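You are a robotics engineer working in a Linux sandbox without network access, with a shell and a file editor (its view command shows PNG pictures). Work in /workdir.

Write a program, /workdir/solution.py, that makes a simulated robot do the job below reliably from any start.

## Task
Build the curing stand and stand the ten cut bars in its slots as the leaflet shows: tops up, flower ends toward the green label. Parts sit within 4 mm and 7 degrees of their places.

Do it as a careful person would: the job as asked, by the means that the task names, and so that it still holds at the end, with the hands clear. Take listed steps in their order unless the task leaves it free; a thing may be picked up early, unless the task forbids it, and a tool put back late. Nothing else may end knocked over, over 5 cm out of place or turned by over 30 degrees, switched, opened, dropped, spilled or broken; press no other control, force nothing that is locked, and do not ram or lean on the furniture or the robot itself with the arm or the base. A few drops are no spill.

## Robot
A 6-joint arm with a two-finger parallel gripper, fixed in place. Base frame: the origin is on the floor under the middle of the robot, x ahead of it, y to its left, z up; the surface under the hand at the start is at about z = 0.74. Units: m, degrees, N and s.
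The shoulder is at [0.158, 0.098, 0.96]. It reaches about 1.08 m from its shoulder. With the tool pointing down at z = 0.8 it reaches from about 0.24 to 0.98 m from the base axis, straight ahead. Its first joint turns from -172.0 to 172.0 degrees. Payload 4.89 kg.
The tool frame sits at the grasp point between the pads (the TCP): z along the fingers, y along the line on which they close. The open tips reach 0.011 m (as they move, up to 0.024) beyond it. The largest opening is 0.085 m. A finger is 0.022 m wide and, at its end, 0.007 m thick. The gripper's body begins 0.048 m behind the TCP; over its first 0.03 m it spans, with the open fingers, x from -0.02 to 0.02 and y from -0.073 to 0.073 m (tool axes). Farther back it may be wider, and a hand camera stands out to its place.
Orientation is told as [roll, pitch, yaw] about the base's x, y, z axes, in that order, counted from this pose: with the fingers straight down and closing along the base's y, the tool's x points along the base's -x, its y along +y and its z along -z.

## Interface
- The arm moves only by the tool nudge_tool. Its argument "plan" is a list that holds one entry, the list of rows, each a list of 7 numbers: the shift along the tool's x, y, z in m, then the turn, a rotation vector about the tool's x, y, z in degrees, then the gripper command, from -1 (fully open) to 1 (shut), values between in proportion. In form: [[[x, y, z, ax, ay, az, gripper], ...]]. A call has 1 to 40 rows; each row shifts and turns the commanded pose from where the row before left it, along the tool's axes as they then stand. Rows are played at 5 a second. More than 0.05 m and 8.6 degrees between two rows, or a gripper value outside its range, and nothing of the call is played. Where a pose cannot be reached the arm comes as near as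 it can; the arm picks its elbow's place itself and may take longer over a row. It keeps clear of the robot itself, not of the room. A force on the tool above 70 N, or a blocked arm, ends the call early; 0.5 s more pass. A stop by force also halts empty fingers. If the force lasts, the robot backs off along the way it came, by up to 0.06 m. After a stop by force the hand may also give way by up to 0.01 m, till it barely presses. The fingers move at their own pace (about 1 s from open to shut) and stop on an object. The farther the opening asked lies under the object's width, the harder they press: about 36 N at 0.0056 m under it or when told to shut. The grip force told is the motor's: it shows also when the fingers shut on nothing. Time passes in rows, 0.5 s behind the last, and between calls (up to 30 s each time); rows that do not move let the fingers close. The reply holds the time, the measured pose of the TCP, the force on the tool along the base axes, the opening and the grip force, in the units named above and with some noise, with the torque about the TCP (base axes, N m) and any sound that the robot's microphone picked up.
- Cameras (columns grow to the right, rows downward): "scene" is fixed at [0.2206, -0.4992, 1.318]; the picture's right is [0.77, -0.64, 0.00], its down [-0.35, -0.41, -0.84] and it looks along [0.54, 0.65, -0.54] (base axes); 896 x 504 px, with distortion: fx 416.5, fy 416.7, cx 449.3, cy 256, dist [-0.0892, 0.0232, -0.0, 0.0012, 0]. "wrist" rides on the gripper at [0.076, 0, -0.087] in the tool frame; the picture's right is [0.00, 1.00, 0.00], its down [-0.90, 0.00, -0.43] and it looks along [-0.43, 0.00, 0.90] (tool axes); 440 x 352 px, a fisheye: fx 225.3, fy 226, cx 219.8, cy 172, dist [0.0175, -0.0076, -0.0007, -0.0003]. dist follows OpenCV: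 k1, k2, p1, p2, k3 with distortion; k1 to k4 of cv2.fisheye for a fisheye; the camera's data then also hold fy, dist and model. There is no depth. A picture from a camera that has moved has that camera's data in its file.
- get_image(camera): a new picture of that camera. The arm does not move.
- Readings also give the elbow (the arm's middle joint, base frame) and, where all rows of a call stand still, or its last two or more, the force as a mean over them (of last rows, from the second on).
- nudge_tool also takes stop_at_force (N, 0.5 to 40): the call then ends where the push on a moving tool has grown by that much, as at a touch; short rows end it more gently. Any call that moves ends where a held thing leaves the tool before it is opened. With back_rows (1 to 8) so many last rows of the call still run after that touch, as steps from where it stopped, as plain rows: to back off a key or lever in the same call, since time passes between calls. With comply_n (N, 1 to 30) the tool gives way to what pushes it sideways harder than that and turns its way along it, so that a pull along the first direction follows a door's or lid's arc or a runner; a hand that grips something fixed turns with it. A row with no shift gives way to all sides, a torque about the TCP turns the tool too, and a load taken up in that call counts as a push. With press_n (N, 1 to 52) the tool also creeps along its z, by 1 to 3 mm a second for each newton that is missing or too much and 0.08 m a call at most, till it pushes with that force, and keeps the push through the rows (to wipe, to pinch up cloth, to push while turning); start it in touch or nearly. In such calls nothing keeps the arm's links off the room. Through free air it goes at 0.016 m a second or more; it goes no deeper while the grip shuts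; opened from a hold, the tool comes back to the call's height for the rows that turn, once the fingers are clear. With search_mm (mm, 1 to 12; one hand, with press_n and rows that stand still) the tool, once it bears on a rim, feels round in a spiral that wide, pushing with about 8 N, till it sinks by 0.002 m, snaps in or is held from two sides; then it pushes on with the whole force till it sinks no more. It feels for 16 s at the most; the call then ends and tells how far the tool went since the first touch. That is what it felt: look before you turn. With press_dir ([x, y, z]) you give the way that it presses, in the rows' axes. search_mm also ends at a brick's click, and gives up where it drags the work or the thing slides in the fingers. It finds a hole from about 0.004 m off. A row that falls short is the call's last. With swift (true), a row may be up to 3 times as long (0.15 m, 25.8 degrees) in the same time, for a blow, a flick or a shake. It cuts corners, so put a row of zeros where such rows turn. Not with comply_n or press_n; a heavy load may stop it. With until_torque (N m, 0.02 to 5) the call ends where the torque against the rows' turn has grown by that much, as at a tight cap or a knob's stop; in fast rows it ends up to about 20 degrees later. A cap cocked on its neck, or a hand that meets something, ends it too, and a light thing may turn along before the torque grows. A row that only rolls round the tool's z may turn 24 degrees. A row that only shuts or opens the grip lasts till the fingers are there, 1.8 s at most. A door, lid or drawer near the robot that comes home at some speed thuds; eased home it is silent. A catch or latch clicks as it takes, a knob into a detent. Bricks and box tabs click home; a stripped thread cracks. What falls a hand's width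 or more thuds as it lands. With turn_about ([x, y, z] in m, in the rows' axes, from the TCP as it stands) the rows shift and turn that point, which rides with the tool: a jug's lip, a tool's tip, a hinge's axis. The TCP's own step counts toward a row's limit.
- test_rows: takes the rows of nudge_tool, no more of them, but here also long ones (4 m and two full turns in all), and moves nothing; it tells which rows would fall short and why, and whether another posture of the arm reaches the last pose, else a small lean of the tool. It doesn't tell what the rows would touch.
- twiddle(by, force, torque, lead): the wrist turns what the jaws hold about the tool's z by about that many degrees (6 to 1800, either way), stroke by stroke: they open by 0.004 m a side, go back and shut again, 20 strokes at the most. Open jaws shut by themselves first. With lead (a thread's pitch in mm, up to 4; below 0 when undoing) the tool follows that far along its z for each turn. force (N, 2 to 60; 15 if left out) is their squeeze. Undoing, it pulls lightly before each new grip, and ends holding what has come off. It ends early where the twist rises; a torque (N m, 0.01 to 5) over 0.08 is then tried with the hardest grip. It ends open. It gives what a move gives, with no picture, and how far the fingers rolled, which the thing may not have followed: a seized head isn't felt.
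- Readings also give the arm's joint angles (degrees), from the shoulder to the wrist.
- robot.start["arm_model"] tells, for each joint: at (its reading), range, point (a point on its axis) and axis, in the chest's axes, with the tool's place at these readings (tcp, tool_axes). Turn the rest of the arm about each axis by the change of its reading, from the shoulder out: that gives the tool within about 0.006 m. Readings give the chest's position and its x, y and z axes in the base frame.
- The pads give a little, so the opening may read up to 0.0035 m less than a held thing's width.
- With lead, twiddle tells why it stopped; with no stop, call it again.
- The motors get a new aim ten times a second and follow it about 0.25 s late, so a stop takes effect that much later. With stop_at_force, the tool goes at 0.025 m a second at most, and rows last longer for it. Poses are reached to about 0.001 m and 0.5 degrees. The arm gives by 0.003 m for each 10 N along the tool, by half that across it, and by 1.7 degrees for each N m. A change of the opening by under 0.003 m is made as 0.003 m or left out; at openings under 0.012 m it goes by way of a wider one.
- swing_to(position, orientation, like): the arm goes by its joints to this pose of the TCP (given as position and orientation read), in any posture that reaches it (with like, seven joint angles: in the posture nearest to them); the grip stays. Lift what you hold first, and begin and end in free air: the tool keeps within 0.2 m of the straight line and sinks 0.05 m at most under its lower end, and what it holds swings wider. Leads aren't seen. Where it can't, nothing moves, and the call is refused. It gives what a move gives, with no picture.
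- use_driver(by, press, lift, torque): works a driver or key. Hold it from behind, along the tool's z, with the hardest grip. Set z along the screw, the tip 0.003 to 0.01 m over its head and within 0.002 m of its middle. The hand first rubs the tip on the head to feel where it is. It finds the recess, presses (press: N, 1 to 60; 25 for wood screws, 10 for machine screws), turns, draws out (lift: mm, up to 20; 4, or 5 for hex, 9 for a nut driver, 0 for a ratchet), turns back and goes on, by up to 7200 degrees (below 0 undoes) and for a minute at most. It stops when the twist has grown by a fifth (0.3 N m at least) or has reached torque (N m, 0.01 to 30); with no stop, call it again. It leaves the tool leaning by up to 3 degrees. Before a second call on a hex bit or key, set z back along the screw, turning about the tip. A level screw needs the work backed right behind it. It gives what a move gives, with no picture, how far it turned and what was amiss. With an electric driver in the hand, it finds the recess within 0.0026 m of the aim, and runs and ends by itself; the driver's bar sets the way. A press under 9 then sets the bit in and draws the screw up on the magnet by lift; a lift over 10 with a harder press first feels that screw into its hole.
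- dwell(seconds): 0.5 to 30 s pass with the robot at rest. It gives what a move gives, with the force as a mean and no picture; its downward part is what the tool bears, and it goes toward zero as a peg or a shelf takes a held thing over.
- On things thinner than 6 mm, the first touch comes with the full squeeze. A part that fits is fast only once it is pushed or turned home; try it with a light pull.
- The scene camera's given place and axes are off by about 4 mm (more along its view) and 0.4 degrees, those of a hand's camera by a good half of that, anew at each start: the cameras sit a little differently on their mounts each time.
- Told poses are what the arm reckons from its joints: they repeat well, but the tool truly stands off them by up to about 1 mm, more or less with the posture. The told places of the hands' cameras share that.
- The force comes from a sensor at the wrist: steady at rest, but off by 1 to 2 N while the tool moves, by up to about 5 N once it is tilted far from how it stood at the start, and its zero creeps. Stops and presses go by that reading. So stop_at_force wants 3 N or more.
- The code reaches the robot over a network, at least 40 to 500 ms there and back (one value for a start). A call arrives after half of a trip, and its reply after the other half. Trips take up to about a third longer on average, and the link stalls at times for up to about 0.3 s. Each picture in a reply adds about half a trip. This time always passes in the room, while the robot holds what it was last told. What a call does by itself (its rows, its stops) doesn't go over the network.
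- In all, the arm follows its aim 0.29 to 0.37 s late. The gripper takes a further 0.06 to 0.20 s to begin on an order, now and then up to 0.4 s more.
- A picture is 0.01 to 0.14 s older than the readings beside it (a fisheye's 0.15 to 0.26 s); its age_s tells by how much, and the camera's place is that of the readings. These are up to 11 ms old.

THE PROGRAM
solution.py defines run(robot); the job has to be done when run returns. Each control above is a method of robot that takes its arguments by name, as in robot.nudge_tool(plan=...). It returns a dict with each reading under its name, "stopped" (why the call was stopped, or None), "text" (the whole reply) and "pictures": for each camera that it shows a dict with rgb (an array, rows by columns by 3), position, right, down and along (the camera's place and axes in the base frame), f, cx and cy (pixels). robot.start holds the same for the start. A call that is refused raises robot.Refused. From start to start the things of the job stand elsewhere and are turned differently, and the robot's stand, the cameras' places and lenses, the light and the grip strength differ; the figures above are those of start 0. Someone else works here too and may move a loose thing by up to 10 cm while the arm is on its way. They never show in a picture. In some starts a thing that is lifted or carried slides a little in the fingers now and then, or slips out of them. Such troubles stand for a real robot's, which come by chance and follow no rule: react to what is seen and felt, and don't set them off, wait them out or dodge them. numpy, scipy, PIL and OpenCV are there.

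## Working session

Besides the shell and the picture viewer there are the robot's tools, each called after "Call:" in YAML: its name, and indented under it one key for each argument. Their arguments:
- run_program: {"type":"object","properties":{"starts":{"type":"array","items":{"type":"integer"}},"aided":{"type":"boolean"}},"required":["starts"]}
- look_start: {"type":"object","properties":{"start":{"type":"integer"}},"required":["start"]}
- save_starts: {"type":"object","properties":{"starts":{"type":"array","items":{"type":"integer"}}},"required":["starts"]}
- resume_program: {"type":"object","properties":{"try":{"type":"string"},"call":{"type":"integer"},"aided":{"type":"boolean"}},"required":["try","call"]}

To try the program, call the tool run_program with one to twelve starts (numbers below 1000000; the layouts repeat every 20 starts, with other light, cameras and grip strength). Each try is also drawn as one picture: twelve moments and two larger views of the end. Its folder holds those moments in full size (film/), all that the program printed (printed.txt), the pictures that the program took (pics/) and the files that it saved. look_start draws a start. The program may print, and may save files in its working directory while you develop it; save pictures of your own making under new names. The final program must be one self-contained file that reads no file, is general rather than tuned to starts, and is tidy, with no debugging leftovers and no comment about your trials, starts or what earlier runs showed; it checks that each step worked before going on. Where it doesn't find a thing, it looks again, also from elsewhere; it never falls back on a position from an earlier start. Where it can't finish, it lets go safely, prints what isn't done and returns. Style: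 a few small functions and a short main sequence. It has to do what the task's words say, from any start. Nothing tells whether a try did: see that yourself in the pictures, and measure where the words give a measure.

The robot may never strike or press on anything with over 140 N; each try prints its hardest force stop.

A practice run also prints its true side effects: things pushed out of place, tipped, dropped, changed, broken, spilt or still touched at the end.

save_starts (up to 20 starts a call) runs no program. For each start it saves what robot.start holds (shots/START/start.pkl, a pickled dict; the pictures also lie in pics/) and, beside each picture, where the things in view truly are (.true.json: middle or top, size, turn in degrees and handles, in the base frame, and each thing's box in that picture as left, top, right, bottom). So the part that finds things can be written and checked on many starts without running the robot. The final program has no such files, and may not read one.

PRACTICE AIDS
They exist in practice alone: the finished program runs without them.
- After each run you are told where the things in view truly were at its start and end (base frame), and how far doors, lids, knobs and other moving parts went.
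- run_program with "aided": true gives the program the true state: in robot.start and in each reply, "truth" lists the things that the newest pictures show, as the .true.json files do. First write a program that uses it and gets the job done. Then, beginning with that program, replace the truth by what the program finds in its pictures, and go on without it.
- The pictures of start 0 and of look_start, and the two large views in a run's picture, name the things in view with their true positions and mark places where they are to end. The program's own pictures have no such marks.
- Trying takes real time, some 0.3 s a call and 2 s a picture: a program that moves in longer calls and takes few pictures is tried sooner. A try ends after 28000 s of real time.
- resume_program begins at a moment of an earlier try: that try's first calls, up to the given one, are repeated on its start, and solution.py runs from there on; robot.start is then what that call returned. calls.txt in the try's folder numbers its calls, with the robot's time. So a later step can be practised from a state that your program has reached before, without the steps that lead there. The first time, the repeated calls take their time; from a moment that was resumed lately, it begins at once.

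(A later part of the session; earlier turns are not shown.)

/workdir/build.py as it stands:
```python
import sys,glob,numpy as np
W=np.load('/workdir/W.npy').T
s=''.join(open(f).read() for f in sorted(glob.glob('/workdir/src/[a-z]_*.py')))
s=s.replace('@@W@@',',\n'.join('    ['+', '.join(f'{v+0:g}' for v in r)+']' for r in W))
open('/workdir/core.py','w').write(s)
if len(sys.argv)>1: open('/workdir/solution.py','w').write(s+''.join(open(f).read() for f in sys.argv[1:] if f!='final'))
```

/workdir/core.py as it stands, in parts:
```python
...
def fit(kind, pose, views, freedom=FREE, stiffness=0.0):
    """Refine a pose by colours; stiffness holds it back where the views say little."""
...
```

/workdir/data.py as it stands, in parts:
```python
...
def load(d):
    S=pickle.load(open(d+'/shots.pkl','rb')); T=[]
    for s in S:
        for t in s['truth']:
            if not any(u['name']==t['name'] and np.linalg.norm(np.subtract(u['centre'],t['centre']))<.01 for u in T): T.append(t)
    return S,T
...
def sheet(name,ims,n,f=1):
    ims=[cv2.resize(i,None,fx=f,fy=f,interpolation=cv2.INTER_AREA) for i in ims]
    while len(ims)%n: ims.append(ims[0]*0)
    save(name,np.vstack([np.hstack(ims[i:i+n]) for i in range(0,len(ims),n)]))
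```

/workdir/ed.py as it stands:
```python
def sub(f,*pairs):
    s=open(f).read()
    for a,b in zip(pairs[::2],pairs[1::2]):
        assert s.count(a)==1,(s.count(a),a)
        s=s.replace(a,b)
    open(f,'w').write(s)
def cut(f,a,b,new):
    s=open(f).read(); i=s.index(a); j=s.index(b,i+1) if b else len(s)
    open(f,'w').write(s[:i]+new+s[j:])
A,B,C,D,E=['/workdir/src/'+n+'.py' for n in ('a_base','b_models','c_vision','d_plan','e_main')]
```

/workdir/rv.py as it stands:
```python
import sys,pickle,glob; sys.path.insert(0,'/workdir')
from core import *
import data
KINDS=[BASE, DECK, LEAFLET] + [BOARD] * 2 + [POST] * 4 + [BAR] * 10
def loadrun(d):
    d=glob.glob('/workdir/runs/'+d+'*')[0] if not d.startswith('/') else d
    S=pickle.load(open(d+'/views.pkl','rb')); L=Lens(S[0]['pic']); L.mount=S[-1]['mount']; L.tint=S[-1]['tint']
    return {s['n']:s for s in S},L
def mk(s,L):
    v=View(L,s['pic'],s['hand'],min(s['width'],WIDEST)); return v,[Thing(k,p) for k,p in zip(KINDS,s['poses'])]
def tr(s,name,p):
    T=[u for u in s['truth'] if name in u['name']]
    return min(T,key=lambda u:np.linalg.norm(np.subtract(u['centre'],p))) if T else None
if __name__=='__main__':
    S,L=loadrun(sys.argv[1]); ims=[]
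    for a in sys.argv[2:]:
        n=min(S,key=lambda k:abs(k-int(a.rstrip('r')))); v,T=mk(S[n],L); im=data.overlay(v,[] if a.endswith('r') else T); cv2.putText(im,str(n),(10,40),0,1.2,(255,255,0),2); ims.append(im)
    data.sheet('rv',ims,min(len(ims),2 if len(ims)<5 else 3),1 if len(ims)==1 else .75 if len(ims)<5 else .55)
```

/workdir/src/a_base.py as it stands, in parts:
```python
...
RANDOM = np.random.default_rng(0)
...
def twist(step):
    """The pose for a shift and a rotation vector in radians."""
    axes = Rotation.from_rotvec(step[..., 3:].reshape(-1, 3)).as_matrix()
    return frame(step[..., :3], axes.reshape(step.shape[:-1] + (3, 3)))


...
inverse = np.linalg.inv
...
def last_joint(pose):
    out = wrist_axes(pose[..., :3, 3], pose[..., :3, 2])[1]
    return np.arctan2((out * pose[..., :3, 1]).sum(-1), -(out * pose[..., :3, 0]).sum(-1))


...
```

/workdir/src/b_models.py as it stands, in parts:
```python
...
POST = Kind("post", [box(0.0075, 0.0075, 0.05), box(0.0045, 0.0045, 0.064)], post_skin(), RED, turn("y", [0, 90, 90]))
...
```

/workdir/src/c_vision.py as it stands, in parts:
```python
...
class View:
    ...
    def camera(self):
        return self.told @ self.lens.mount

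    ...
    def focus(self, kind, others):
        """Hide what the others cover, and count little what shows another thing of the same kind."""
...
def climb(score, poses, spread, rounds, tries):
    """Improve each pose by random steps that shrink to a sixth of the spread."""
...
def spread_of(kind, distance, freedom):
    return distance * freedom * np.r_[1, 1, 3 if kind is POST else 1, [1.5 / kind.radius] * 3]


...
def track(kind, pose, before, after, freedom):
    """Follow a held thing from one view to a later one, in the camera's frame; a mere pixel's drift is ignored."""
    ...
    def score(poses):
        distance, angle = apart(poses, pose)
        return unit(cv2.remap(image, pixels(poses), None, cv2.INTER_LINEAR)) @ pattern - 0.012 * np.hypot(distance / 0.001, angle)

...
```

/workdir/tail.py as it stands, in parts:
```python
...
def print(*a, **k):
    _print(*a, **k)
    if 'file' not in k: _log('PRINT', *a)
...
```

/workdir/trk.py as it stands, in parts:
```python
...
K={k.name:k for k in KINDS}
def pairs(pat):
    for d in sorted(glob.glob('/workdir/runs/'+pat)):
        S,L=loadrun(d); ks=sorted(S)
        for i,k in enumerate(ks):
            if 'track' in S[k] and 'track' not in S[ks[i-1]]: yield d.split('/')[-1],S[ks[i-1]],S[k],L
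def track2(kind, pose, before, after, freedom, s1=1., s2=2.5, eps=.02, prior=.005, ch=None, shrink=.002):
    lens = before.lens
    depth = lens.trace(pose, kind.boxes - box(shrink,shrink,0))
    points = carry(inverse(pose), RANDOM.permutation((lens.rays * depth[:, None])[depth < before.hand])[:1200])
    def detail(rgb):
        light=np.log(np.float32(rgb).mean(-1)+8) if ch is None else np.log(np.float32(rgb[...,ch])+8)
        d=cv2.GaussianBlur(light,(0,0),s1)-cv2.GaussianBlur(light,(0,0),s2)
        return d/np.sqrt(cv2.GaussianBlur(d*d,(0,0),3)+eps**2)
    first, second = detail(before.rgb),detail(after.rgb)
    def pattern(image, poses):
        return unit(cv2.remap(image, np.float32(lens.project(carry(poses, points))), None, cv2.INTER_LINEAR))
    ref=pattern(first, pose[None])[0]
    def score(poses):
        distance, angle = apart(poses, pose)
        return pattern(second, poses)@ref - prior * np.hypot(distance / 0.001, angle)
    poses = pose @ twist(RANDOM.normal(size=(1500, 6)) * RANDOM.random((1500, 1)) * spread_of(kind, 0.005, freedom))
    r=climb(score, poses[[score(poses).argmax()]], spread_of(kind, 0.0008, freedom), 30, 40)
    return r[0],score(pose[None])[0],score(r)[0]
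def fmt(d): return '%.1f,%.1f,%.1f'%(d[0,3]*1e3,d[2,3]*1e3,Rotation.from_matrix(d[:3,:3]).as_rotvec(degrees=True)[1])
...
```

Call:
run_program:
  starts: [0,2,11,64]
  aided: true

```text
start 0: the program ran to its end; ended at 622 s after 300 calls; force stops 0; side effects: none; picture: runs/015_start0/film.png
truly, at the start (base frame, m): curing stand base middle [0.815, -0.024, 0.756], turned -101.0 degrees; upper deck middle [0.628, -0.041, 0.753], turned -85.0 degrees; cut soap bar middle [0.689, 0.379, 0.788], turned -88.0 degrees; cut soap bar middle [0.691, 0.329, 0.788], turned -88.0 degrees; cut soap bar middle [0.693, 0.279, 0.788], turned -88.0 degrees; cut soap bar middle [0.694, 0.229, 0.788], turned -88.0 degrees; cut soap bar middle [0.696, 0.179, 0.788], turned -88.0 degrees; stand post middle [0.799, 0.323, 0.815], turned -88.0 degrees; stand post middle [0.802, 0.243, 0.815], turned -88.0 degrees; cut soap bar middle [0.687, -0.245, 0.788], turned -90.0 degrees; cut soap bar middle [0.687, -0.295, 0.788], turned -90.0 degrees; cut soap bar middle [0.687, -0.345, 0.788], turned -90.0 degrees; cut soap bar middle [0.687, -0.395, 0.788], turned -90.0 degrees; cut soap bar middle [0.687, -0.445, 0.788], turned -90.0 degrees; stand post middle [0.795, -0.305, 0.815], turned -90.0 degrees; stand post middle [0.795, -0.385, 0.815], turned -90.0 degrees
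truly, at the end (base frame, m): curing stand base middle [0.813, -0.023, 0.756], turned -101.0 degrees; upper deck middle [0.813, -0.023, 0.871], turned -101.0 degrees; cut soap bar middle [0.828, 0.066, 0.908], turned -101.0 degrees; cut soap bar middle [0.811, -0.024, 0.908], turned -101.0 degrees; cut soap bar middle [0.803, -0.067, 0.908], turned -101.0 degrees; cut soap bar middle [0.794, -0.111, 0.908], turned -101.0 degrees; cut soap bar middle [0.795, -0.11, 0.796], turned -101.0 degrees; stand post middle [0.796, 0.111, 0.808], turned -56.0 degrees; stand post middle [0.747, -0.141, 0.808], turned -161.0 degrees; cut soap bar middle [0.829, 0.066, 0.796], turned -101.0 degrees; cut soap bar middle [0.82, 0.021, 0.796], turned -101.0 degrees; cut soap bar middle [0.812, -0.022, 0.796], turned -101.0 degrees; cut soap bar middle [0.804, -0.067, 0.796], turned -101.0 degrees; cut soap bar middle [0.82, 0.021, 0.908], turned -101.0 degrees; stand post middle [0.83, -0.157, 0.808], turned -112.0 degrees; stand post middle [0.878, 0.095, 0.808], turned -25.0 degrees
The stand is built and holds all ten bars.

start 2: the program ran to its end; ended at 914 s after 366 calls; force stops 0; side effects: none; picture: runs/015_start2/film.png
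truly, at the start (base frame, m): curing stand base middle [0.669, 0.067, 0.756], turned -91.0 degrees; upper deck middle [0.519, 0.058, 0.753], turned -85.0 degrees; cut soap bar middle [0.616, 0.474, 0.788], turned -89.0 degrees; cut soap bar middle [0.616, 0.424, 0.788], turned -89.0 degrees; cut soap bar middle [0.617, 0.374, 0.788], turned -89.0 degrees; cut soap bar middle [0.617, 0.324, 0.788], turned -89.0 degrees; cut soap bar middle [0.618, 0.274, 0.788], turned -89.0 degrees; stand post middle [0.725, 0.415, 0.815], turned -89.0 degrees; stand post middle [0.725, 0.335, 0.815], turned -89.0 degrees; cut soap bar middle [0.589, -0.139, 0.788], turned -90.0 degrees; cut soap bar middle [0.589, -0.189, 0.788], turned -90.0 degrees; cut soap bar middle [0.59, -0.239, 0.788], turned -90.0 degrees; cut soap bar middle [0.59, -0.289, 0.788], turned -90.0 degrees; cut soap bar middle [0.59, -0.339, 0.788], turned -90.0 degrees; stand post middle [0.698, -0.199, 0.815], turned -90.0 degrees; stand post middle [0.698, -0.279, 0.815], turned -90.0 degrees
truly, at the end (base frame, m): curing stand base middle [0.688, 0.09, 0.756], turned -106.0 degrees; upper deck middle [0.688, 0.089, 0.871], turned -106.0 degrees; cut soap bar middle [0.711, 0.175, 0.908], turned -106.0 degrees; cut soap bar middle [0.701, 0.132, 0.908], turned -106.0 degrees; cut soap bar middle [0.687, 0.089, 0.908], turned -106.0 degrees; cut soap bar middle [0.676, 0.046, 0.908], turned -106.0 degrees; cut soap bar middle [0.785, -0.02, 0.778], turned -103.0 degrees; stand post middle [0.684, 0.224, 0.808], turned -162.0 degrees; stand post middle [0.612, -0.022, 0.808], turned 176.0 degrees; cut soap bar middle [0.663, 0.002, 0.796], turned -106.0 degrees; stand post middle [0.693, -0.045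, 0.808], turned -74.0 degrees
Looking again: the base is not where it was
Looking again: the bar is not where it was
Looking again: the arm fell short of its goal
Looking again: the arm fell short of its goal
Looking again: the arm fell short of its goal
Looking again: the arm fell short of its goal
Looking again: the arm fell short of its goal
Not done: upper deck (1 missing), upper bars (5 missing)

start 11: the program ran to its end; ended at 714 s after 312 calls; force stops 0; side effects: none; picture: runs/015_start11/film.png
truly, at the start (base frame, m): curing stand base middle [0.83, -0.077, 0.756], turned -93.0 degrees; upper deck middle [0.671, -0.08, 0.753], turned -82.0 degrees; cut soap bar middle [0.757, 0.316, 0.788], turned -92.0 degrees; cut soap bar middle [0.755, 0.266, 0.788], turned -92.0 degrees; cut soap bar middle [0.753, 0.217, 0.788], turned -92.0 degrees; cut soap bar middle [0.752, 0.167, 0.788], turned -92.0 degrees; cut soap bar middle [0.75, 0.117, 0.788], turned -92.0 degrees; stand post middle [0.863, 0.252, 0.815], turned -92.0 degrees; stand post middle [0.86, 0.172, 0.815], turned -92.0 degrees; cut soap bar middle [0.754, -0.29, 0.788], turned -87.0 degrees; cut soap bar middle [0.756, -0.339, 0.788], turned -87.0 degrees; cut soap bar middle [0.759, -0.389, 0.788], turned -87.0 degrees; cut soap bar middle [0.761, -0.439, 0.788], turned -87.0 degrees; cut soap bar middle [0.763, -0.489, 0.788], turned -87.0 degrees; stand post middle [0.865, -0.345, 0.815], turned -87.0 degrees; stand post middle [0.869, -0.424, 0.815], turned -87.0 degrees
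truly, at the end (base frame, m): curing stand base middle [0.831, -0.077, 0.756], turned -93.0 degrees; upper deck middle [0.831, -0.077, 0.871], turned -93.0 degrees; cut soap bar middle [0.836, 0.012, 0.908], turned -93.0 degrees; cut soap bar middle [0.833, -0.032, 0.908], turned -93.0 degrees; cut soap bar middle [0.831, -0.076, 0.908], turned -93.0 degrees; cut soap bar middle [0.827, -0.167, 0.908], turned -93.0 degrees; cut soap bar middle [0.83, -0.122, 0.908], turned -93.0 degrees; stand post middle [0.795, 0.053, 0.808], turned -157.0 degrees; stand post middle [0.782, -0.203, 0.808], turned -150.0 degrees; cut soap bar middle [0.836, 0.013, 0.796], turned -93.0 degrees; cut soap bar middle [0.833, -0.032, 0.796], turned -93.0 degrees; cut soap bar middle [0.829, -0.077, 0.796], turned -93.0 degrees; cut soap bar middle [0.828, -0.122, 0.796], turned -93.0 degrees; cut soap bar middle [0.826, -0.167, 0.796], turned -93.0 degrees; stand post middle [0.866, -0.207, 0.808], turned -103.0 degrees; curing stand leaflet middle [1.119, -0.087, 0.873], turned -98.0 degrees
The stand is built and holds all ten bars.

start 64: the program ran to its end; ended at 763 s after 358 calls; force stops 0; side effects: none; picture: runs/015_start64/film.png
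truly, at the start (base frame, m): curing stand base middle [0.789, 0.113, 0.756], turned -94.0 degrees; upper deck middle [0.628, 0.109, 0.753], turned -90.0 degrees; cut soap bar middle [0.674, 0.524, 0.788], turned -77.0 degrees; cut soap bar middle [0.685, 0.475, 0.788], turned -77.0 degrees; cut soap bar middle [0.696, 0.427, 0.788], turned -77.0 degrees; cut soap bar middle [0.707, 0.378, 0.788], turned -77.0 degrees; cut soap bar middle [0.719, 0.329, 0.788], turned -77.0 degrees; stand post middle [0.793, 0.49, 0.815], turned -77.0 degrees; stand post middle [0.811, 0.412, 0.815], turned -77.0 degrees; cut soap bar middle [0.709, -0.096, 0.788], turned -92.0 degrees; cut soap bar middle [0.707, -0.146, 0.788], turned -92.0 degrees; cut soap bar middle [0.705, -0.196, 0.788], turned -92.0 degrees; cut soap bar middle [0.703, -0.246, 0.788], turned -92.0 degrees; cut soap bar middle [0.701, -0.296, 0.788], turned -92.0 degrees; stand post middle [0.814, -0.161, 0.815], turned -92.0 degrees; stand post middle [0.811, -0.241, 0.815], turned -92.0 degrees
truly, at the end (base frame, m): curing stand base middle [0.788, 0.113, 0.756], turned -94.0 degrees; upper deck middle [0.788, 0.113, 0.871], turned -94.0 degrees; cut soap bar middle [0.794, 0.204, 0.908], turned -93.0 degrees; cut soap bar middle [0.79, 0.159, 0.908], turned -94.0 degrees; cut soap bar middle [0.788, 0.114, 0.908], turned -93.0 degrees; cut soap bar middle [0.785, 0.07, 0.908], turned -93.0 degrees; cut soap bar middle [0.781, 0.025, 0.908], turned -94.0 degrees; stand post middle [0.755, 0.244, 0.808], turned -153.0 degrees; stand post middle [0.738, -0.012, 0.808], turned -154.0 degrees; cut soap bar middle [0.793, 0.204, 0.796], turned -94.0 degrees; cut soap bar middle [0.79, 0.159, 0.796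], turned -94.0 degrees; cut soap bar middle [0.787, 0.114, 0.796], turned -93.0 degrees; cut soap bar middle [0.784, 0.069, 0.796], turned -94.0 degrees; cut soap bar middle [0.781, 0.024, 0.796], turned -93.0 degrees; stand post middle [0.822, -0.017, 0.808], turned -124.0 degrees; stand post middle [0.839, 0.238, 0.808], turned -21.0 degrees
Looking again: the bar does not go in
Looking again: the hand is empty
The stand is built and holds all ten bars.
```

```bash
cd /workdir; ./py sm.py 015
```

```text
== 015_start0
36 bar 40 +65>-25 held(1.0 -0.3 2.0)t1 b.98(-1.1 0.6) dz2.3
48 bar 40 +70>-20 held(0.5 -0.4 1.6)t1 b.95(-0.2 0.1) dz2.4
60 bar 40 +64>-25 held(0.4 -0.2 1.9)t1 b.94(-0.5 0.5) dz2.3
72 bar 40 +64>-25 held(0.9 -0.4 2.2)t1 b.90(-0.3 1.6) dz2.3
84 bar 40 +60>-30 held(0.4 -0.4 2.1)t1 b.94(-0.8 -0.3) dz2.6
105 post 32 +0>+0 held(-0.3 0.2 1.2)t0 b.93(-1.3 -0.5) dz1.6
117 post 32 +1>+0 held(-0.4 -0.4 2.0)t0 b.93(-1.0 -0.3) dz2.4
129 post 32 +0>+0 held(-0.3 0.9 2.6)t0 b.91(-1.5 -0.2) dz2.7
141 post 32 +0>+0 held(-0.6 -1.2 1.1)t0 b.93(-1.4 0.2) dz1.5
162 deck 78 +0>+0 d.95(-1.3 0.1) held(-1.3 -0.4 0.6)t0 dz0.3
183 bar 40 +70>-20 held(1.1 -0.4 2.4)t0 d.68(-0.8 0.3) dz2.0
195 bar* 40 +45>-45 held(1.7 0.4 1.7)t0 dz2.6
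207 bar 40 +0>-0 held(2.2 -0.8 0.1)t0 d.81(-1.1 -0.3) dz-0.2
219 bar* 40 +50>-40 held(1.1 -0.0 2.6)t0 dz2.4
231 bar 40 +0>-0 held(0.6 -0.3 -0.3)t1 d.61(-1.2 0.2) dz-0.3
243 bar* 40 +50>-40 held(1.4 0.4 2.3)t1 dz2.7
255 bar 40 +0>-0 held(2.0 -0.8 0.0)t0 d.54(-1.7 -0.2) dz0.0
267 bar* 40 +45>-45 held(1.5 -0.6 1.9)t0 dz2.8
279 bar 40 +0>-0 held(0.9 -0.3 -0.2)t0 d.49(-1.7 -0.2) dz-0.2
  !300 The stand is built and holds all ten bars. <cpu 64>
== 015_start11
36 bar* 40 +55>-35 held(1.2 -0.6 1.1)t1 dz1.4
48 bar 40 +70>-20 held(-0.5 -0.3 0.9)t1 b.83(0.8 -0.5) dz1.0
60 bar 40 +69>-20 held(0.5 -0.9 1.9)t1 b.98(0.3 -0.5) dz1.8
72 bar 40 +70>-20 held(1.0 -0.8 1.4)t0 b.96(0.2 -0.5) dz1.8
84 bar 40 +69>-20 held(0.9 -0.8 2.1)t1 b.96(0.5 -0.8) dz2.1
96 bar 40 +69>-20 held(0.2 -1.0 2.8)t2 b.97(0.5 -0.9) dz3.1
117 post 32 +1>+0 held(-0.2 -0.9 2.2)t1 b.92(0.1 -0.3) dz2.3
129 post 32 +15>+15 held(0.2 -0.7 2.3)t0 b.93(-0.1 -0.2) dz2.1
141 post 32 +1>+0 held(0.6 -1.3 3.2)t0 b.93(-0.1 -0.9) dz3.0
153 post 32 +0>+0 held(0.8 -1.0 0.9)t0 b.98(-0.3 -0.5) dz0.9
174 deck 78 +0>+0 d.88(-0.1 -0.7) held(0.0 -0.3 -0.7)t0 dz0.0
195 bar* 40 +40>+50 held(1.0 0.1 1.9)t1 dz1.4
207 bar 40 +0>+0 held(0.4 -0.6 -0.3)t0 d.54(-2.8 -0.3) dz0.2
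219 bar 40 -5>-5 held(-0.4 -0.4 -0.0)t0 d.61(0.0 -0.1) dz0.1
231 bar* 40 +54>-35 held(0.4 -0.1 0.9)t1 dz0.9
243 bar 40 +0>+0 held(0.8 -1.0 0.4)t1 d.68(0.3 0.0) dz0.5
255 bar* 40 +50>-40 held(0.3 -0.1 0.3)t0 dz0.7
267 bar 40 +0>+0 held(1.1 -0.2 -0.7)t1 d.53(0.1 -0.2) dz-0.1
279 bar* 40 +50>-40 held(0.5 -0.4 0.6)t1 dz1.2
291 bar 40 +0>+0 held(-1.1 -0.2 -0.5)t0 d.52(0.0 0.1) dz0.1
  !312 The stand is built and holds all ten bars. <cpu 65>
== 015_start2
36 bar 40 +49>-40 held(-1.5 -0.3 1.2)t1 b.80(-0.6 -0.6) dz1.8
48 bar 40 +44>-45 held(-0.9 -0.1 1.2)t1 b.76(-0.4 -0.9) dz2.1
60 bar 40 +44>-45 held(0.1 -0.4 2.2)t1 b.50(-5.6 -1.4) held(-1.9 0.4 0.6)t90 dz-0.2
  !74 the base is not where it was
83 bar 40 +40>-50 held(-0.7 -0.2 1.1)t0 b.84(-0.5 -1.3) dz1.8
95 bar 40 +50>-40 held(-0.4 -0.3 2.5)t0 b.88(-1.0 -1.7) dz2.3
107 bar 40 +50>-40 held(-1.5 -0.3 2.0)t0 b.88(-0.7 -1.0) dz2.0
128 post 32 +1>+0 held(0.4 -0.4 -0.1)t0 b.91(0.3 -1.4) dz0.1
140 post 32 +0>+0 held(0.0 -0.2 -0.0)t1 b.89(0.6 -1.7) dz10.6 dz13.9 dz13.9 dz-0.1
158 post 32 +1>+0 held(-0.1 1.1 0.5)t0 b.92(0.6 -1.6) dz1.0
170 post 32 +1>+0 held(-0.5 0.2 0.3)t1 b.96(-0.3 -1.7) dz0.1
191 deck 78 +0>+0 d.87(0.1 -1.4) held(0.2 0.5 0.7)t0 dz0.8 d.47(0.0 -1.8)
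212 bar 40 +55>-34 held(-1.3 -0.0 0.6)t1 d.62(-1.3 -2.1) dz1.9
224 bar 40 +50>-39 held(-0.5 -0.5 0.7)t1 d.39(-1.3 -2.4) dz2.0
236 bar 40 +45>-44 held(-0.2 -0.3 0.3)t1 d.41(-0.8 -2.2) dz1.6
248 bar 40 +45>-44 held(-0.6 -0.7 1.9)t2 d.47(-1.1 -0.9) dz2.6
260 bar 40 +49>-39 held(-0.8 -0.2 1.9)t2 d.74(-0.8 -1.1) dz2.7 d.48(-0.1 -2.0)
  281 survey [0.669 0.063] 3s missing ['bar', 'bar', 'bar']
297 bar* 40 -15>-10 held(1.2 -0.3 -14.4)t4 dz-7.9!
309 bar* 40 -15>-10
  !314 the bar is not where it was d.41(-0.5 0.1) b.30(-4.8 -1.3) b.00(243.2 401.6) d.02(164.3 339.4)
  323 survey [0.675 0.15 ] 5s missing ['base', 'deck', 'bar'] b.28(-26.9 -4.2) d.26(-29.4 4.9)
  343 survey [0.669 0.062] 7s missing ['base', 'deck', 'post', 'post', 'post', 'post', 'bar', 'b b.30(-6.3 -7.2) d.27(-16.2 -22.8)
  351 survey [0.67  0.062] 5s missing ['base', 'deck', 'post', 'post', 'post', 'post', 'bar', 'b <REACH out of reach, approached as far as the arm can row 10 >
  !354 the arm fell short of its goal <REACH out of reach, approached as far as the arm can row 12 >
  !357 the arm fell short of its goal <REACH out of reach, approached as far as the arm can row 1 (>
  !358 the arm fell short of its goal <REACH out of reach, approached as far as the arm can row 33 >
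  !362 the arm fell short of its goal <REACH out of reach, approached as far as the arm can row 26 >
  !366 the arm fell short of its goal
  !366 Not done: upper deck (1 missing), upper bars (5 missing) <cpu 97>
== 015_start64
36 bar 40 +65>-25 held(1.3 -1.0 2.0)t0 b.94(-0.0 -1.2) dz2.5
48 bar 40 +64>-25 held(0.7 -0.8 3.5)t1 b.95(-0.4 -0.7) dz3.3
60 bar 40 +59>-30 held(1.9 -1.7 2.6)t1 b.94(-0.5 -0.7) dz2.9
72 bar 40 +55>-35 held(20.4 -2.7 4.0)t10 TRACK(21.9 -2.8 3.5)r0.9 b.85(-1.3 -0.4) dz18.4 dz16.2 dz16.1 dz16.1 dz16.0 dz16.4 dz15.9 held(-1.5 -2.1 21.9)t91 TRACK(-1.7 -2.1 21.1)r-0.5 dz21.9 dz21.9 dz21.9 dz21.7 dz21.7 dz21.6 dz21.8
  !112 the bar does not go in
121 bar 40 +55>-35 held(0.7 -1.2 2.7)t1 b.89(-0.2 -0.3) dz2.6
133 bar 40 +55>-35 held(0.8 -1.9 2.2)t1 b.86(-0.0 -0.3) dz2.5
154 post 32 +0>+0 held(-1.1 -0.6 2.7)t0 b.95(-0.1 -0.3) dz3.1
166 post 32 +0>+0 held(-0.4 -2.7 1.9)t0 b.94(-0.2 -0.2) dz13.7 dz2.1
180 post 32 +0>+0 held(0.6 -2.1 1.5)t0 b.94(0.1 -0.3) dz1.9
192 post 32 +0>+0 held(0.1 -1.3 1.8)t1 b.98(-0.1 -0.6) dz1.7
213 deck 78 +0>+0 d.93(0.2 -0.0)
  !223 the hand is empty
232 deck 78 +0>+0 d.95(-0.2 0.4) held(0.1 -1.7 -0.3)t0 dz0.0
253 bar 40 +65>-25 held(0.7 -1.8 2.0)t0 d.80(-0.3 0.0) dz2.7
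265 bar 40 +65>-25 held(0.6 -1.6 1.9)t1 d.57(-0.2 0.3) dz2.1
277 bar* 40 +45>-45 held(0.9 -1.6 0.9)t0 dz1.4
289 bar 40 +0>+0 held(0.1 -1.5 0.1)t0 d.56(-0.8 0.1) dz0.2
301 bar* 40 +45>-45 held(1.5 -2.1 0.8)t0 dz1.3
313 bar 40 +0>+0 held(1.9 -1.6 0.2)t0 d.55(-2.7 0.6) dz0.1
325 bar* 40 +45>-45 held(1.0 -1.4 1.1)t0 dz1.6
337 bar 40 +0>+0 held(0.3 -1.7 -0.2)t1 d.44(-1.1 0.1) dz0.1
  !358 The stand is built and holds all ten bars. <cpu 69>
```

```bash
cd /workdir && grep -A22 '^\[281' runs/015_start2/log.txt | cut -c1-150 | grep -v -E 'post|79[0-9]\)' | head -24; ./py rv.py 015_start2 275 277 279 281
```

```text
[281 688]   align 0.48 4 deck(669 63 866) e(-0.1 -2.0 -5.2) tilt 0/6.3 dyaw 0.3
[281 688] survey [0.669 0.063] 3s missing ['bar', 'bar', 'bar'] 
      base(669 63 756) e(0.3 -2.8 -0.0) tilt 0/0.0 dyaw 0.2 
      deck(669 63 866) e(-0.1 -2.0 -5.2) tilt 0/6.3 dyaw 0.3 
      leaflet(855 78 740) 
      bar(668 -24 894) e(-0.2 1.9 -14.1) tilt 0/5.6 dyaw 2.2 
      bar(671 151 902) e(-0.2 -2.7 -5.7) tilt 0/5.4 dyaw -0.8 
[297 728]   judge bar(1161 418 764) e(489.9 262.7 -32.3) tilt 0 2 [0.6 2.  2. ]
[297 728]   judge bar(1119 405 768) e(447.8 250.3 -27.7) tilt 0 2 [0.65 1.59 2.  ]
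[297 728]   judge bar(1142 514 771) e(471.0 359.1 -25.5) tilt 0 2 [0.53 1.87 2.  ]
[297 728] survey [1.101 0.415] 2s missing [] 
      bar(1161 418 764) e(489.9 262.7 -32.3) tilt 0 
      bar(1119 405 768) e(447.8 250.3 -27.7) tilt 0 
      bar(1142 514 771) e(471.0 359.1 -25.5) tilt 0
[297 728] choose 4s ('bar(668 -24 894) e(-0.2 1.9 -14.1) tilt 0/5.6 dyaw 2.2', 0.04, '-15/-16', '-10/2', [0.78, -0.02, 0.778], None)
```

View /workdir/v/rv.png

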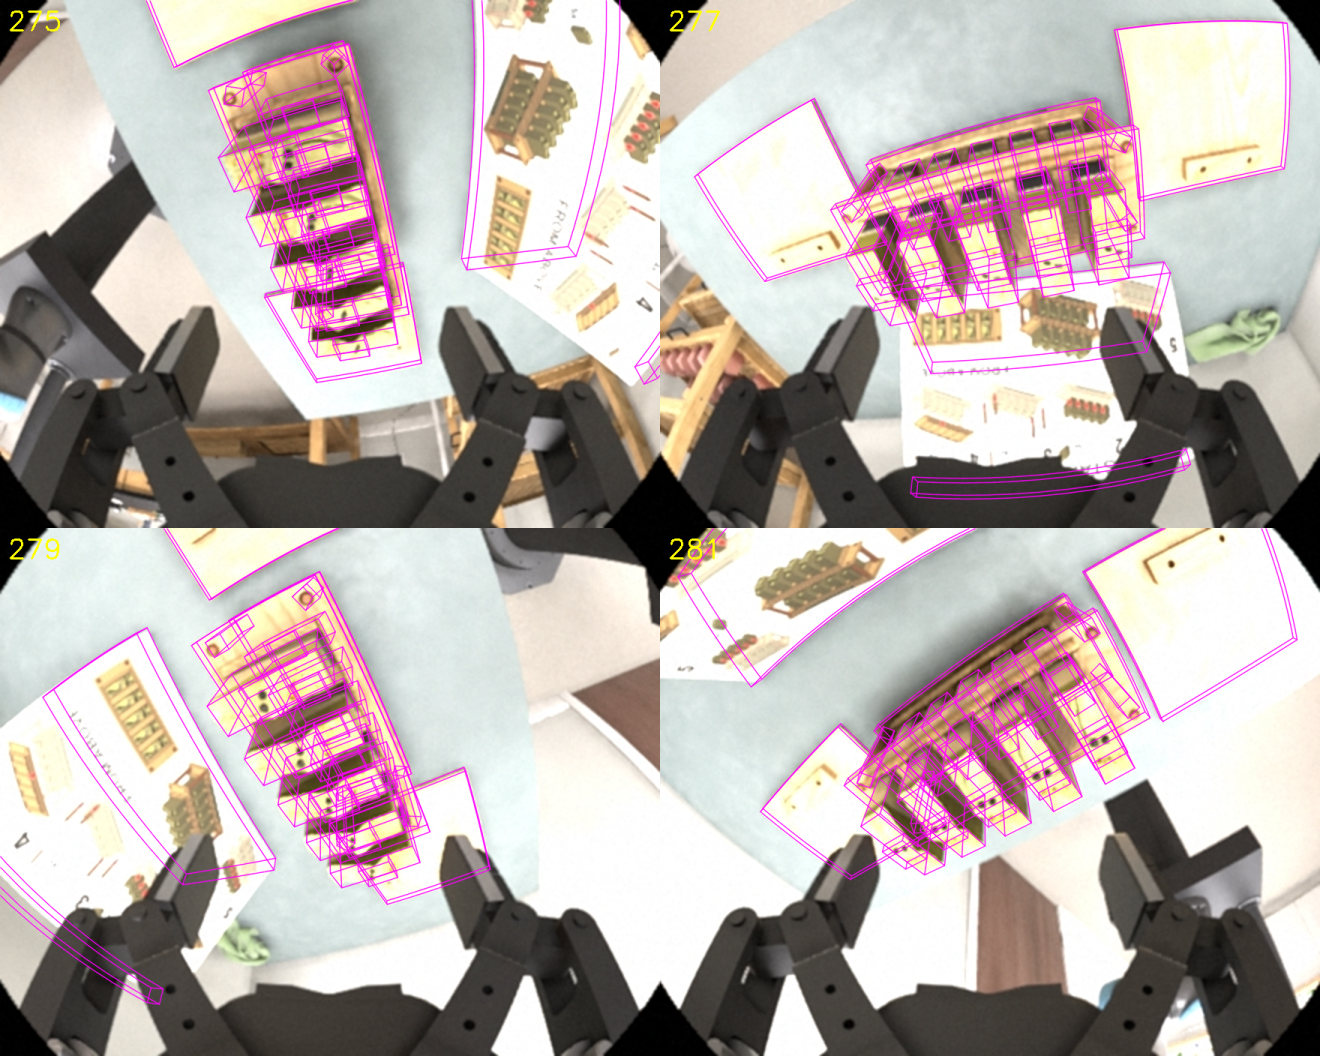

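```bash
cd /workdir && grep -E 'REACH|survey' runs/015_start2/log.txt | tail -8 | cut -c1-330; cat > /tmp/a.py <<'EOF'
from rv import *
S,L=loadrun('015_start2')
for k in sorted(S)[-7:]:
    h=S[k]['hand']; print(k,np.round(h[:3,3],3),np.round(h[:3,2],2),np.round(np.degrees(last_joint(h))))
print(pickle.load(open('shots/2/start.pkl','rb'))['arm_model']['joints'] if 0 else [ (j['at'],j['range']) for j in pickle.load(open('shots/2/start.pkl','rb'))['arm_model']['joints']])
S,L=loadrun('015_start64'); ks=sorted(S); print([k for k in ks if 70<k<115])
data.sheet('a',[cv2.resize(S[k]['pic']['rgb'][20:340,110:330],None,fx=2,fy=2,interpolation=cv2.INTER_CUBIC) for k in ks if 75<k<100],3)
EOF
./py /tmp/a.py
```

```text
[323 792] survey [0.675 0.15 ] 5s missing ['base', 'deck', 'bar'] 
[343 845] survey [0.669 0.062] 7s missing ['base', 'deck', 'post', 'post', 'post', 'post', 'bar', 'bar', 'bar', 'bar', 'bar', 'bar', 'bar'] 
[351 868] survey [0.67  0.062] 5s missing ['base', 'deck', 'post', 'post', 'post', 'post', 'bar', 'bar', 'bar', 'bar', 'bar', 'bar', 'bar'] 
[354 882] REACH out of reach, approached as far as the arm can row 10 (row 10: the arm would meet the robot's body; short by 0.004 m and 2.0 degrees)
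[357 888] REACH out of reach, approached as far as the arm can row 12 (row 12: the arm would meet the robot's body; short by 0.005 m and 4.0 degrees)
[358 890] REACH out of reach, approached as far as the arm can row 1 (row 1: the arm would meet the robot's body; short by 0.002 m and 6.0 degrees)
[361 900] REACH out of reach, approached as far as the arm can row 33 (row 33: the arm would meet the robot's body; short by 0.002 m and 3.0 degrees)
[365 911] REACH out of reach, approached as far as the arm can row 26 (row 26: the arm would meet the robot's body; short by 0.002 m and 3.0 degrees)
347 [0.62  0.106 0.94 ] [ 0.15 -0.14 -0.98] 42.0
349 [0.618 0.021 0.941] [ 0.16  0.13 -0.98] -54.0
351 [0.701 0.001 0.94 ] [-0.1   0.18 -0.98] -134.0
353 [0.18  0.221 0.94 ] [-0.18  0.09 -0.98] -134.0
356 [0.223 0.206 0.94 ] [-0.21 -0.   -0.98] -164.0
360 [0.248 0.133 0.939] [-0.18  0.1  -0.98] -156.0
364 [0.261 0.071 0.94 ] [-0.13  0.17 -0.98] -155.0Traceback (most recent call last):
  File "/tmp/a.py", line 5, in <module>
    print(pickle.load(open('shots/2/start.pkl','rb'))['arm_model']['joints'] if 0 else [ (j['at'],j['range']) for j in pickle.load(open('shots/2/start.pkl','rb'))['arm_model']['joints']])
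                                                                                                                       ~~~~~~~~~~~~~~~~~~~~~~~~~~~~~~~~~~~~~~~~~~~~~~~~~~~~~~~~^^^^^^^^^^
KeyError: 'joints'
```

View /workdir/v/a.png

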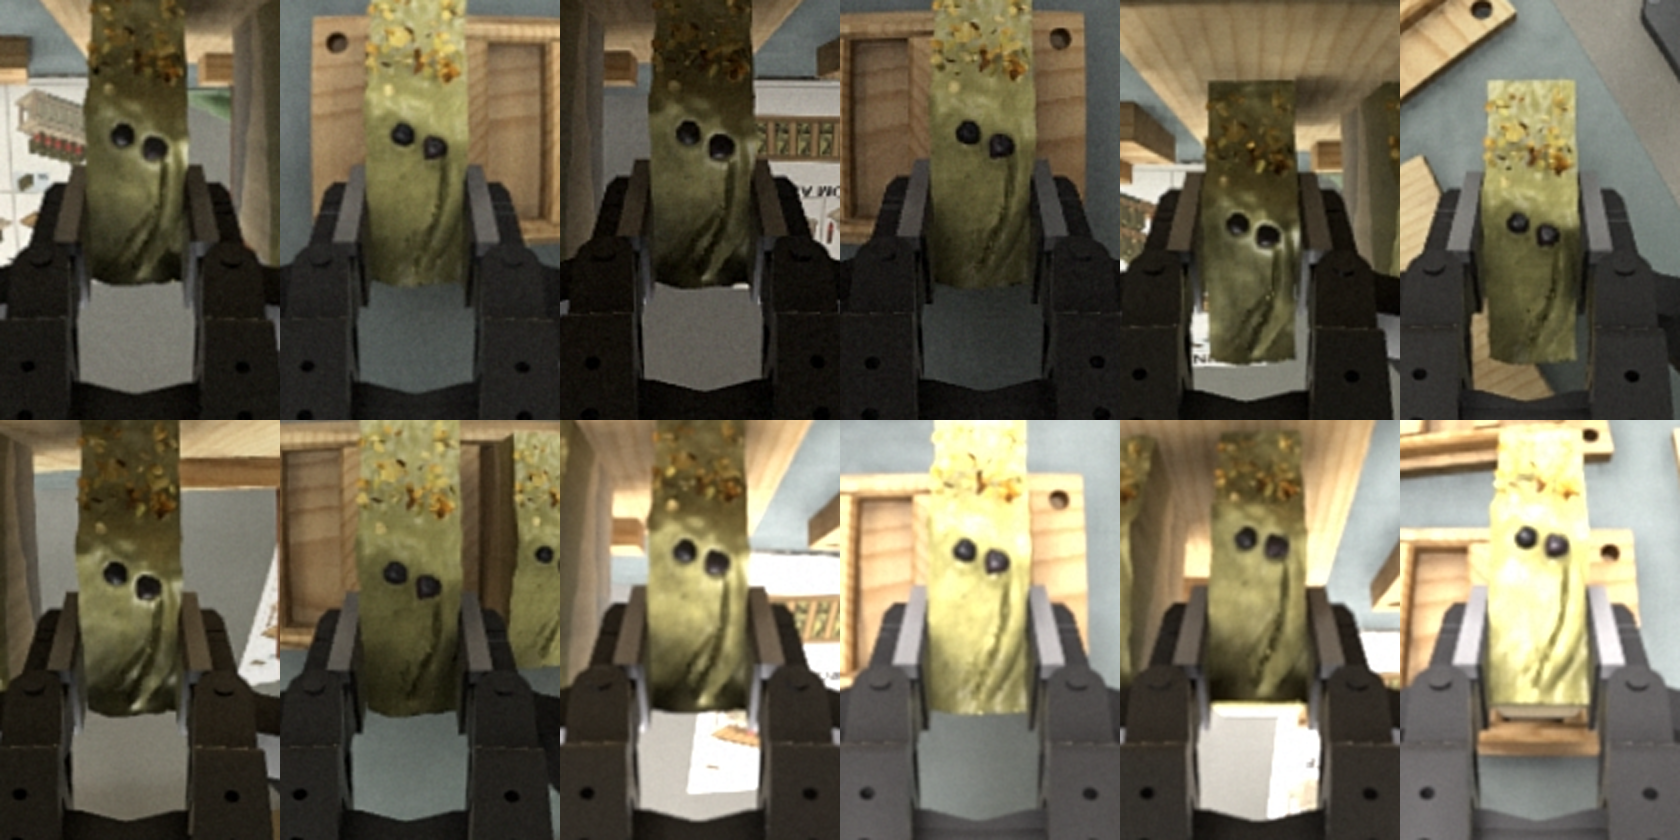

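```bash
cd /workdir && rm v/a.png; cat > /tmp/a.py <<'EOF'
from rv import *
S,L=loadrun('015_start64'); ks=sorted(S); t=[k for k in ks if 'track' in S[k]]; print([(k,S[k]['track'][0]) for k in t])
sel=[]
for n in (t[3],t[7],[k for k in t if S[k]['track'][0]=='deck'][0]): sel+=[ks[ks.index(n)-1],n]
data.sheet('a',[S[k]['pic']['rgb'][20:340,80:360] for k in sel],6)
EOF
./py /tmp/a.py
```

```text
[(44, 'bar'), (56, 'bar'), (68, 'bar'), (80, 'bar'), (96, 'bar'), (129, 'bar'), (141, 'bar'), (162, 'post'), (174, 'post'), (188, 'post'), (200, 'post'), (240, 'deck'), (261, 'bar'), (273, 'bar'), (285, 'bar'), (297, 'bar'), (309, 'bar'), (321, 'bar'), (333, 'bar'), (345, 'bar')]
```

View /workdir/v/a.png

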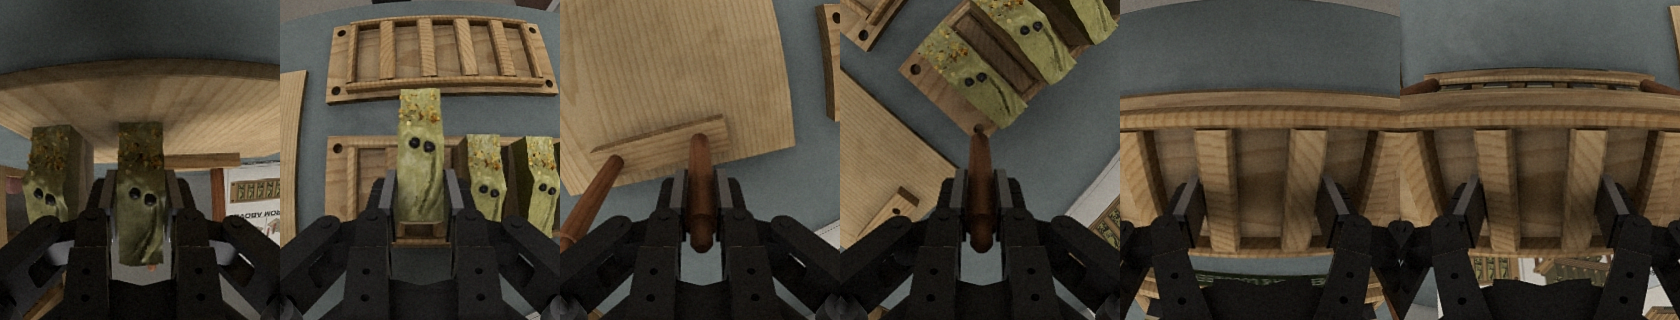

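```bash
cd /workdir && ./py - <<'EOF'
from ed import *
sub(C,'''@ pattern - 0.012 * np.hypot(distance / 0.001, angle)''','''@ pattern - 0.02 * np.hypot(distance / 0.001, angle) ** 0.5''',
'''    poses = pose @ twist(RANDOM.normal(size=(1500, 6)) * RANDOM.random((1500, 1)) * spread_of(kind, 0.005, freedom))
    best = climb(score, poses[[score(poses).argmax()]], spread_of(kind, 0.0008, freedom), 30, 40)[0]
''','''    poses = pose @ twist(RANDOM.uniform(-1, 1, (6000, 6)) * RANDOM.random((6000, 1)) ** 0.3 * np.repeat([0.03, 0.3], 3) * freedom)
    poses = climb(score, np.r_[[pose], poses[np.argsort(-score(poses))[:8]]], spread_of(kind, 0.001, freedom), 20, 20)
    best = poses[score(poses).argmax()]
''','[:1200]','[:900]')
EOF
python3 build.py; cat > /tmp/a.py <<'EOF'
from trk import *
import time
for name,a,b,L in pairs('01[45]*'):
    kn,pose,f=b['track']; va,(vb,T)=mk(a,L)[0],mk(b,L)
    if kn=='post':
        vb.focus(POST,[t for t in T if t.kind is not POST and t.pose is not None]); P=vb.camera@pose; c=tr(b,'post',P[:3,3])['centre']; print('\n',name[-7:],b['n'],'was',np.round((P[:3,3]-c)*1e3,1),end=' ')
        for st,d in ((.003,(0,0,0,0,0,0)),(.001,(0,0,0,0,0,0)),(.003,(0,0,.02,0,0,0)),(.003,(0,0,.005,0,.08,0)),(.003,(0,0,.005,0,-.08,0))):
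            print('|',fmt(inverse(P)@fit(POST,P@twist(np.array(d,float)),[vb],np.array([0,0,1,0,1,0]),st)),end='')
    else:
        t=time.time(); r=track(K[kn],pose,va,vb,f)
        if r is not pose:
            P=vb.camera@r; u=tr(b,'soap' if kn=='bar' else 'deck',P[:3,3]); print('\n',name[-7:],b['n'],kn,fmt(inverse(pose)@r),np.round((P[:3,3]-u['centre'])*1e3,1),u['tilt'],'%.1fs'%(time.time()-t),end='')
EOF
./py /tmp/a.py
```

```text
 _start2 167 bar -2.5,-4.9,0.1 [-3.  -0.1 -3.4] 1 0.5s
 _start2 213 bar -3.0,-3.4,1.6 [-4.7  0.1 -2.1] 1 0.6s
 _start2 236 bar -3.8,-1.9,4.7 [-5.4  0.2 -0.4] 0 0.6s
 _start0 113 was [-0.3  0.2  1.2] | 0.0,-1.8,-2.1| -0.0,-1.9,-2.0| 0.3,21.4,8.2| -0.3,-1.5,-2.0| 0.5,-2.2,-1.9
 _start0 125 was [-0.4 -0.4  2. ] | -0.0,-1.0,-0.7| 0.0,-1.3,-0.5| 0.2,19.2,7.5| -0.3,-0.7,-0.8| 0.4,-1.6,-0.7
 _start0 137 was [-0.3  0.9  2.6] | 0.0,-3.7,-1.7| -0.0,-3.7,-1.5| 0.1,19.4,7.1| -0.6,-3.3,-1.3| 0.6,-3.9,-1.8
 _start0 149 was [-0.6 -1.2  1.1] | 0.0,-1.3,-0.8| -0.0,-2.5,-0.1| 0.2,19.4,7.6| -0.2,-1.3,-0.8| 0.5,-2.7,-0.0
 start11 125 was [-0.2 -0.9  2.2] | 0.0,-4.0,-0.7| 0.0,-4.2,-0.5| -0.0,18.5,6.5| -0.3,-2.7,-1.4| 0.7,-4.8,-0.6
 start11 137 was [ 0.2 -0.7  2.3] | -0.0,-3.0,-0.9| -0.0,-3.3,-0.9| 0.2,17.3,10.3| -0.4,-3.0,-0.8| 0.7,-3.6,-0.2
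 start11 149 was [ 0.6 -1.3  3.2] | 0.0,-3.6,-0.4| 0.0,-4.4,0.1| 0.0,18.4,8.3| -0.5,-3.2,-0.4| 0.6,-4.5,-0.0
 start11 161 was [ 0.8 -1.   0.9] | 0.0,-3.9,-1.0| -0.0,-4.3,-1.0| 0.4,20.8,10.0| -0.4,-3.8,-1.2| 0.7,-5.0,-0.8
 _start2 136 was [ 0.4 -0.4 -0.1] | -0.0,-1.2,-1.2| 0.0,-1.4,-0.9| 0.5,19.9,8.6| -0.3,-1.0,-1.0| 0.4,-1.3,-1.3
 _start2 148 was [ 0.  -0.2 -0. ] | 0.0,-1.3,-0.3| -0.0,-1.8,-0.4| -0.1,18.4,7.6| -0.4,-0.3,-1.3| 0.5,-1.7,-0.4
 _start2 166 was [-0.1  1.1  0.5] | 0.0,0.3,-1.4| -0.0,0.2,-1.3| 0.1,18.8,4.8| -0.2,0.6,-1.5| 0.4,0.1,-1.7
 _start2 178 was [-0.5  0.2  0.3] | 0.0,-1.8,-0.2| -0.0,-1.7,-0.3| 0.3,19.0,7.4| -0.4,-1.3,-0.7| 0.5,-2.0,-0.3
 start64 80 bar -22.9,-5.9,-6.6 [-2.5 -1.3 -1.9] 10 0.6s
 start64 162 was [-1.1 -0.6  2.7] | -0.0,-2.9,-0.9| 0.0,-3.2,-0.6| -0.0,17.9,4.9| -0.5,-2.4,-1.0| 0.6,-3.4,-1.0
 start64 174 was [-0.4 -2.7  1.9] | -0.0,-0.5,-1.6| 0.0,-1.3,-1.6| 0.0,19.3,5.1| -0.2,-0.1,-1.9| 0.4,-0.6,-1.9
 start64 188 was [ 0.6 -2.1  1.5] | -0.0,-2.8,0.5| -0.0,-3.2,0.6| -0.1,18.1,9.4| -0.5,-1.3,-0.3| 0.5,-3.0,0.2
 start64 200 was [ 0.1 -1.3  1.8] | -0.0,-3.8,0.7| 0.0,-3.8,0.7| 0.3,18.8,9.3| -0.6,-2.8,0.6| 0.6,-3.9,0.4
```

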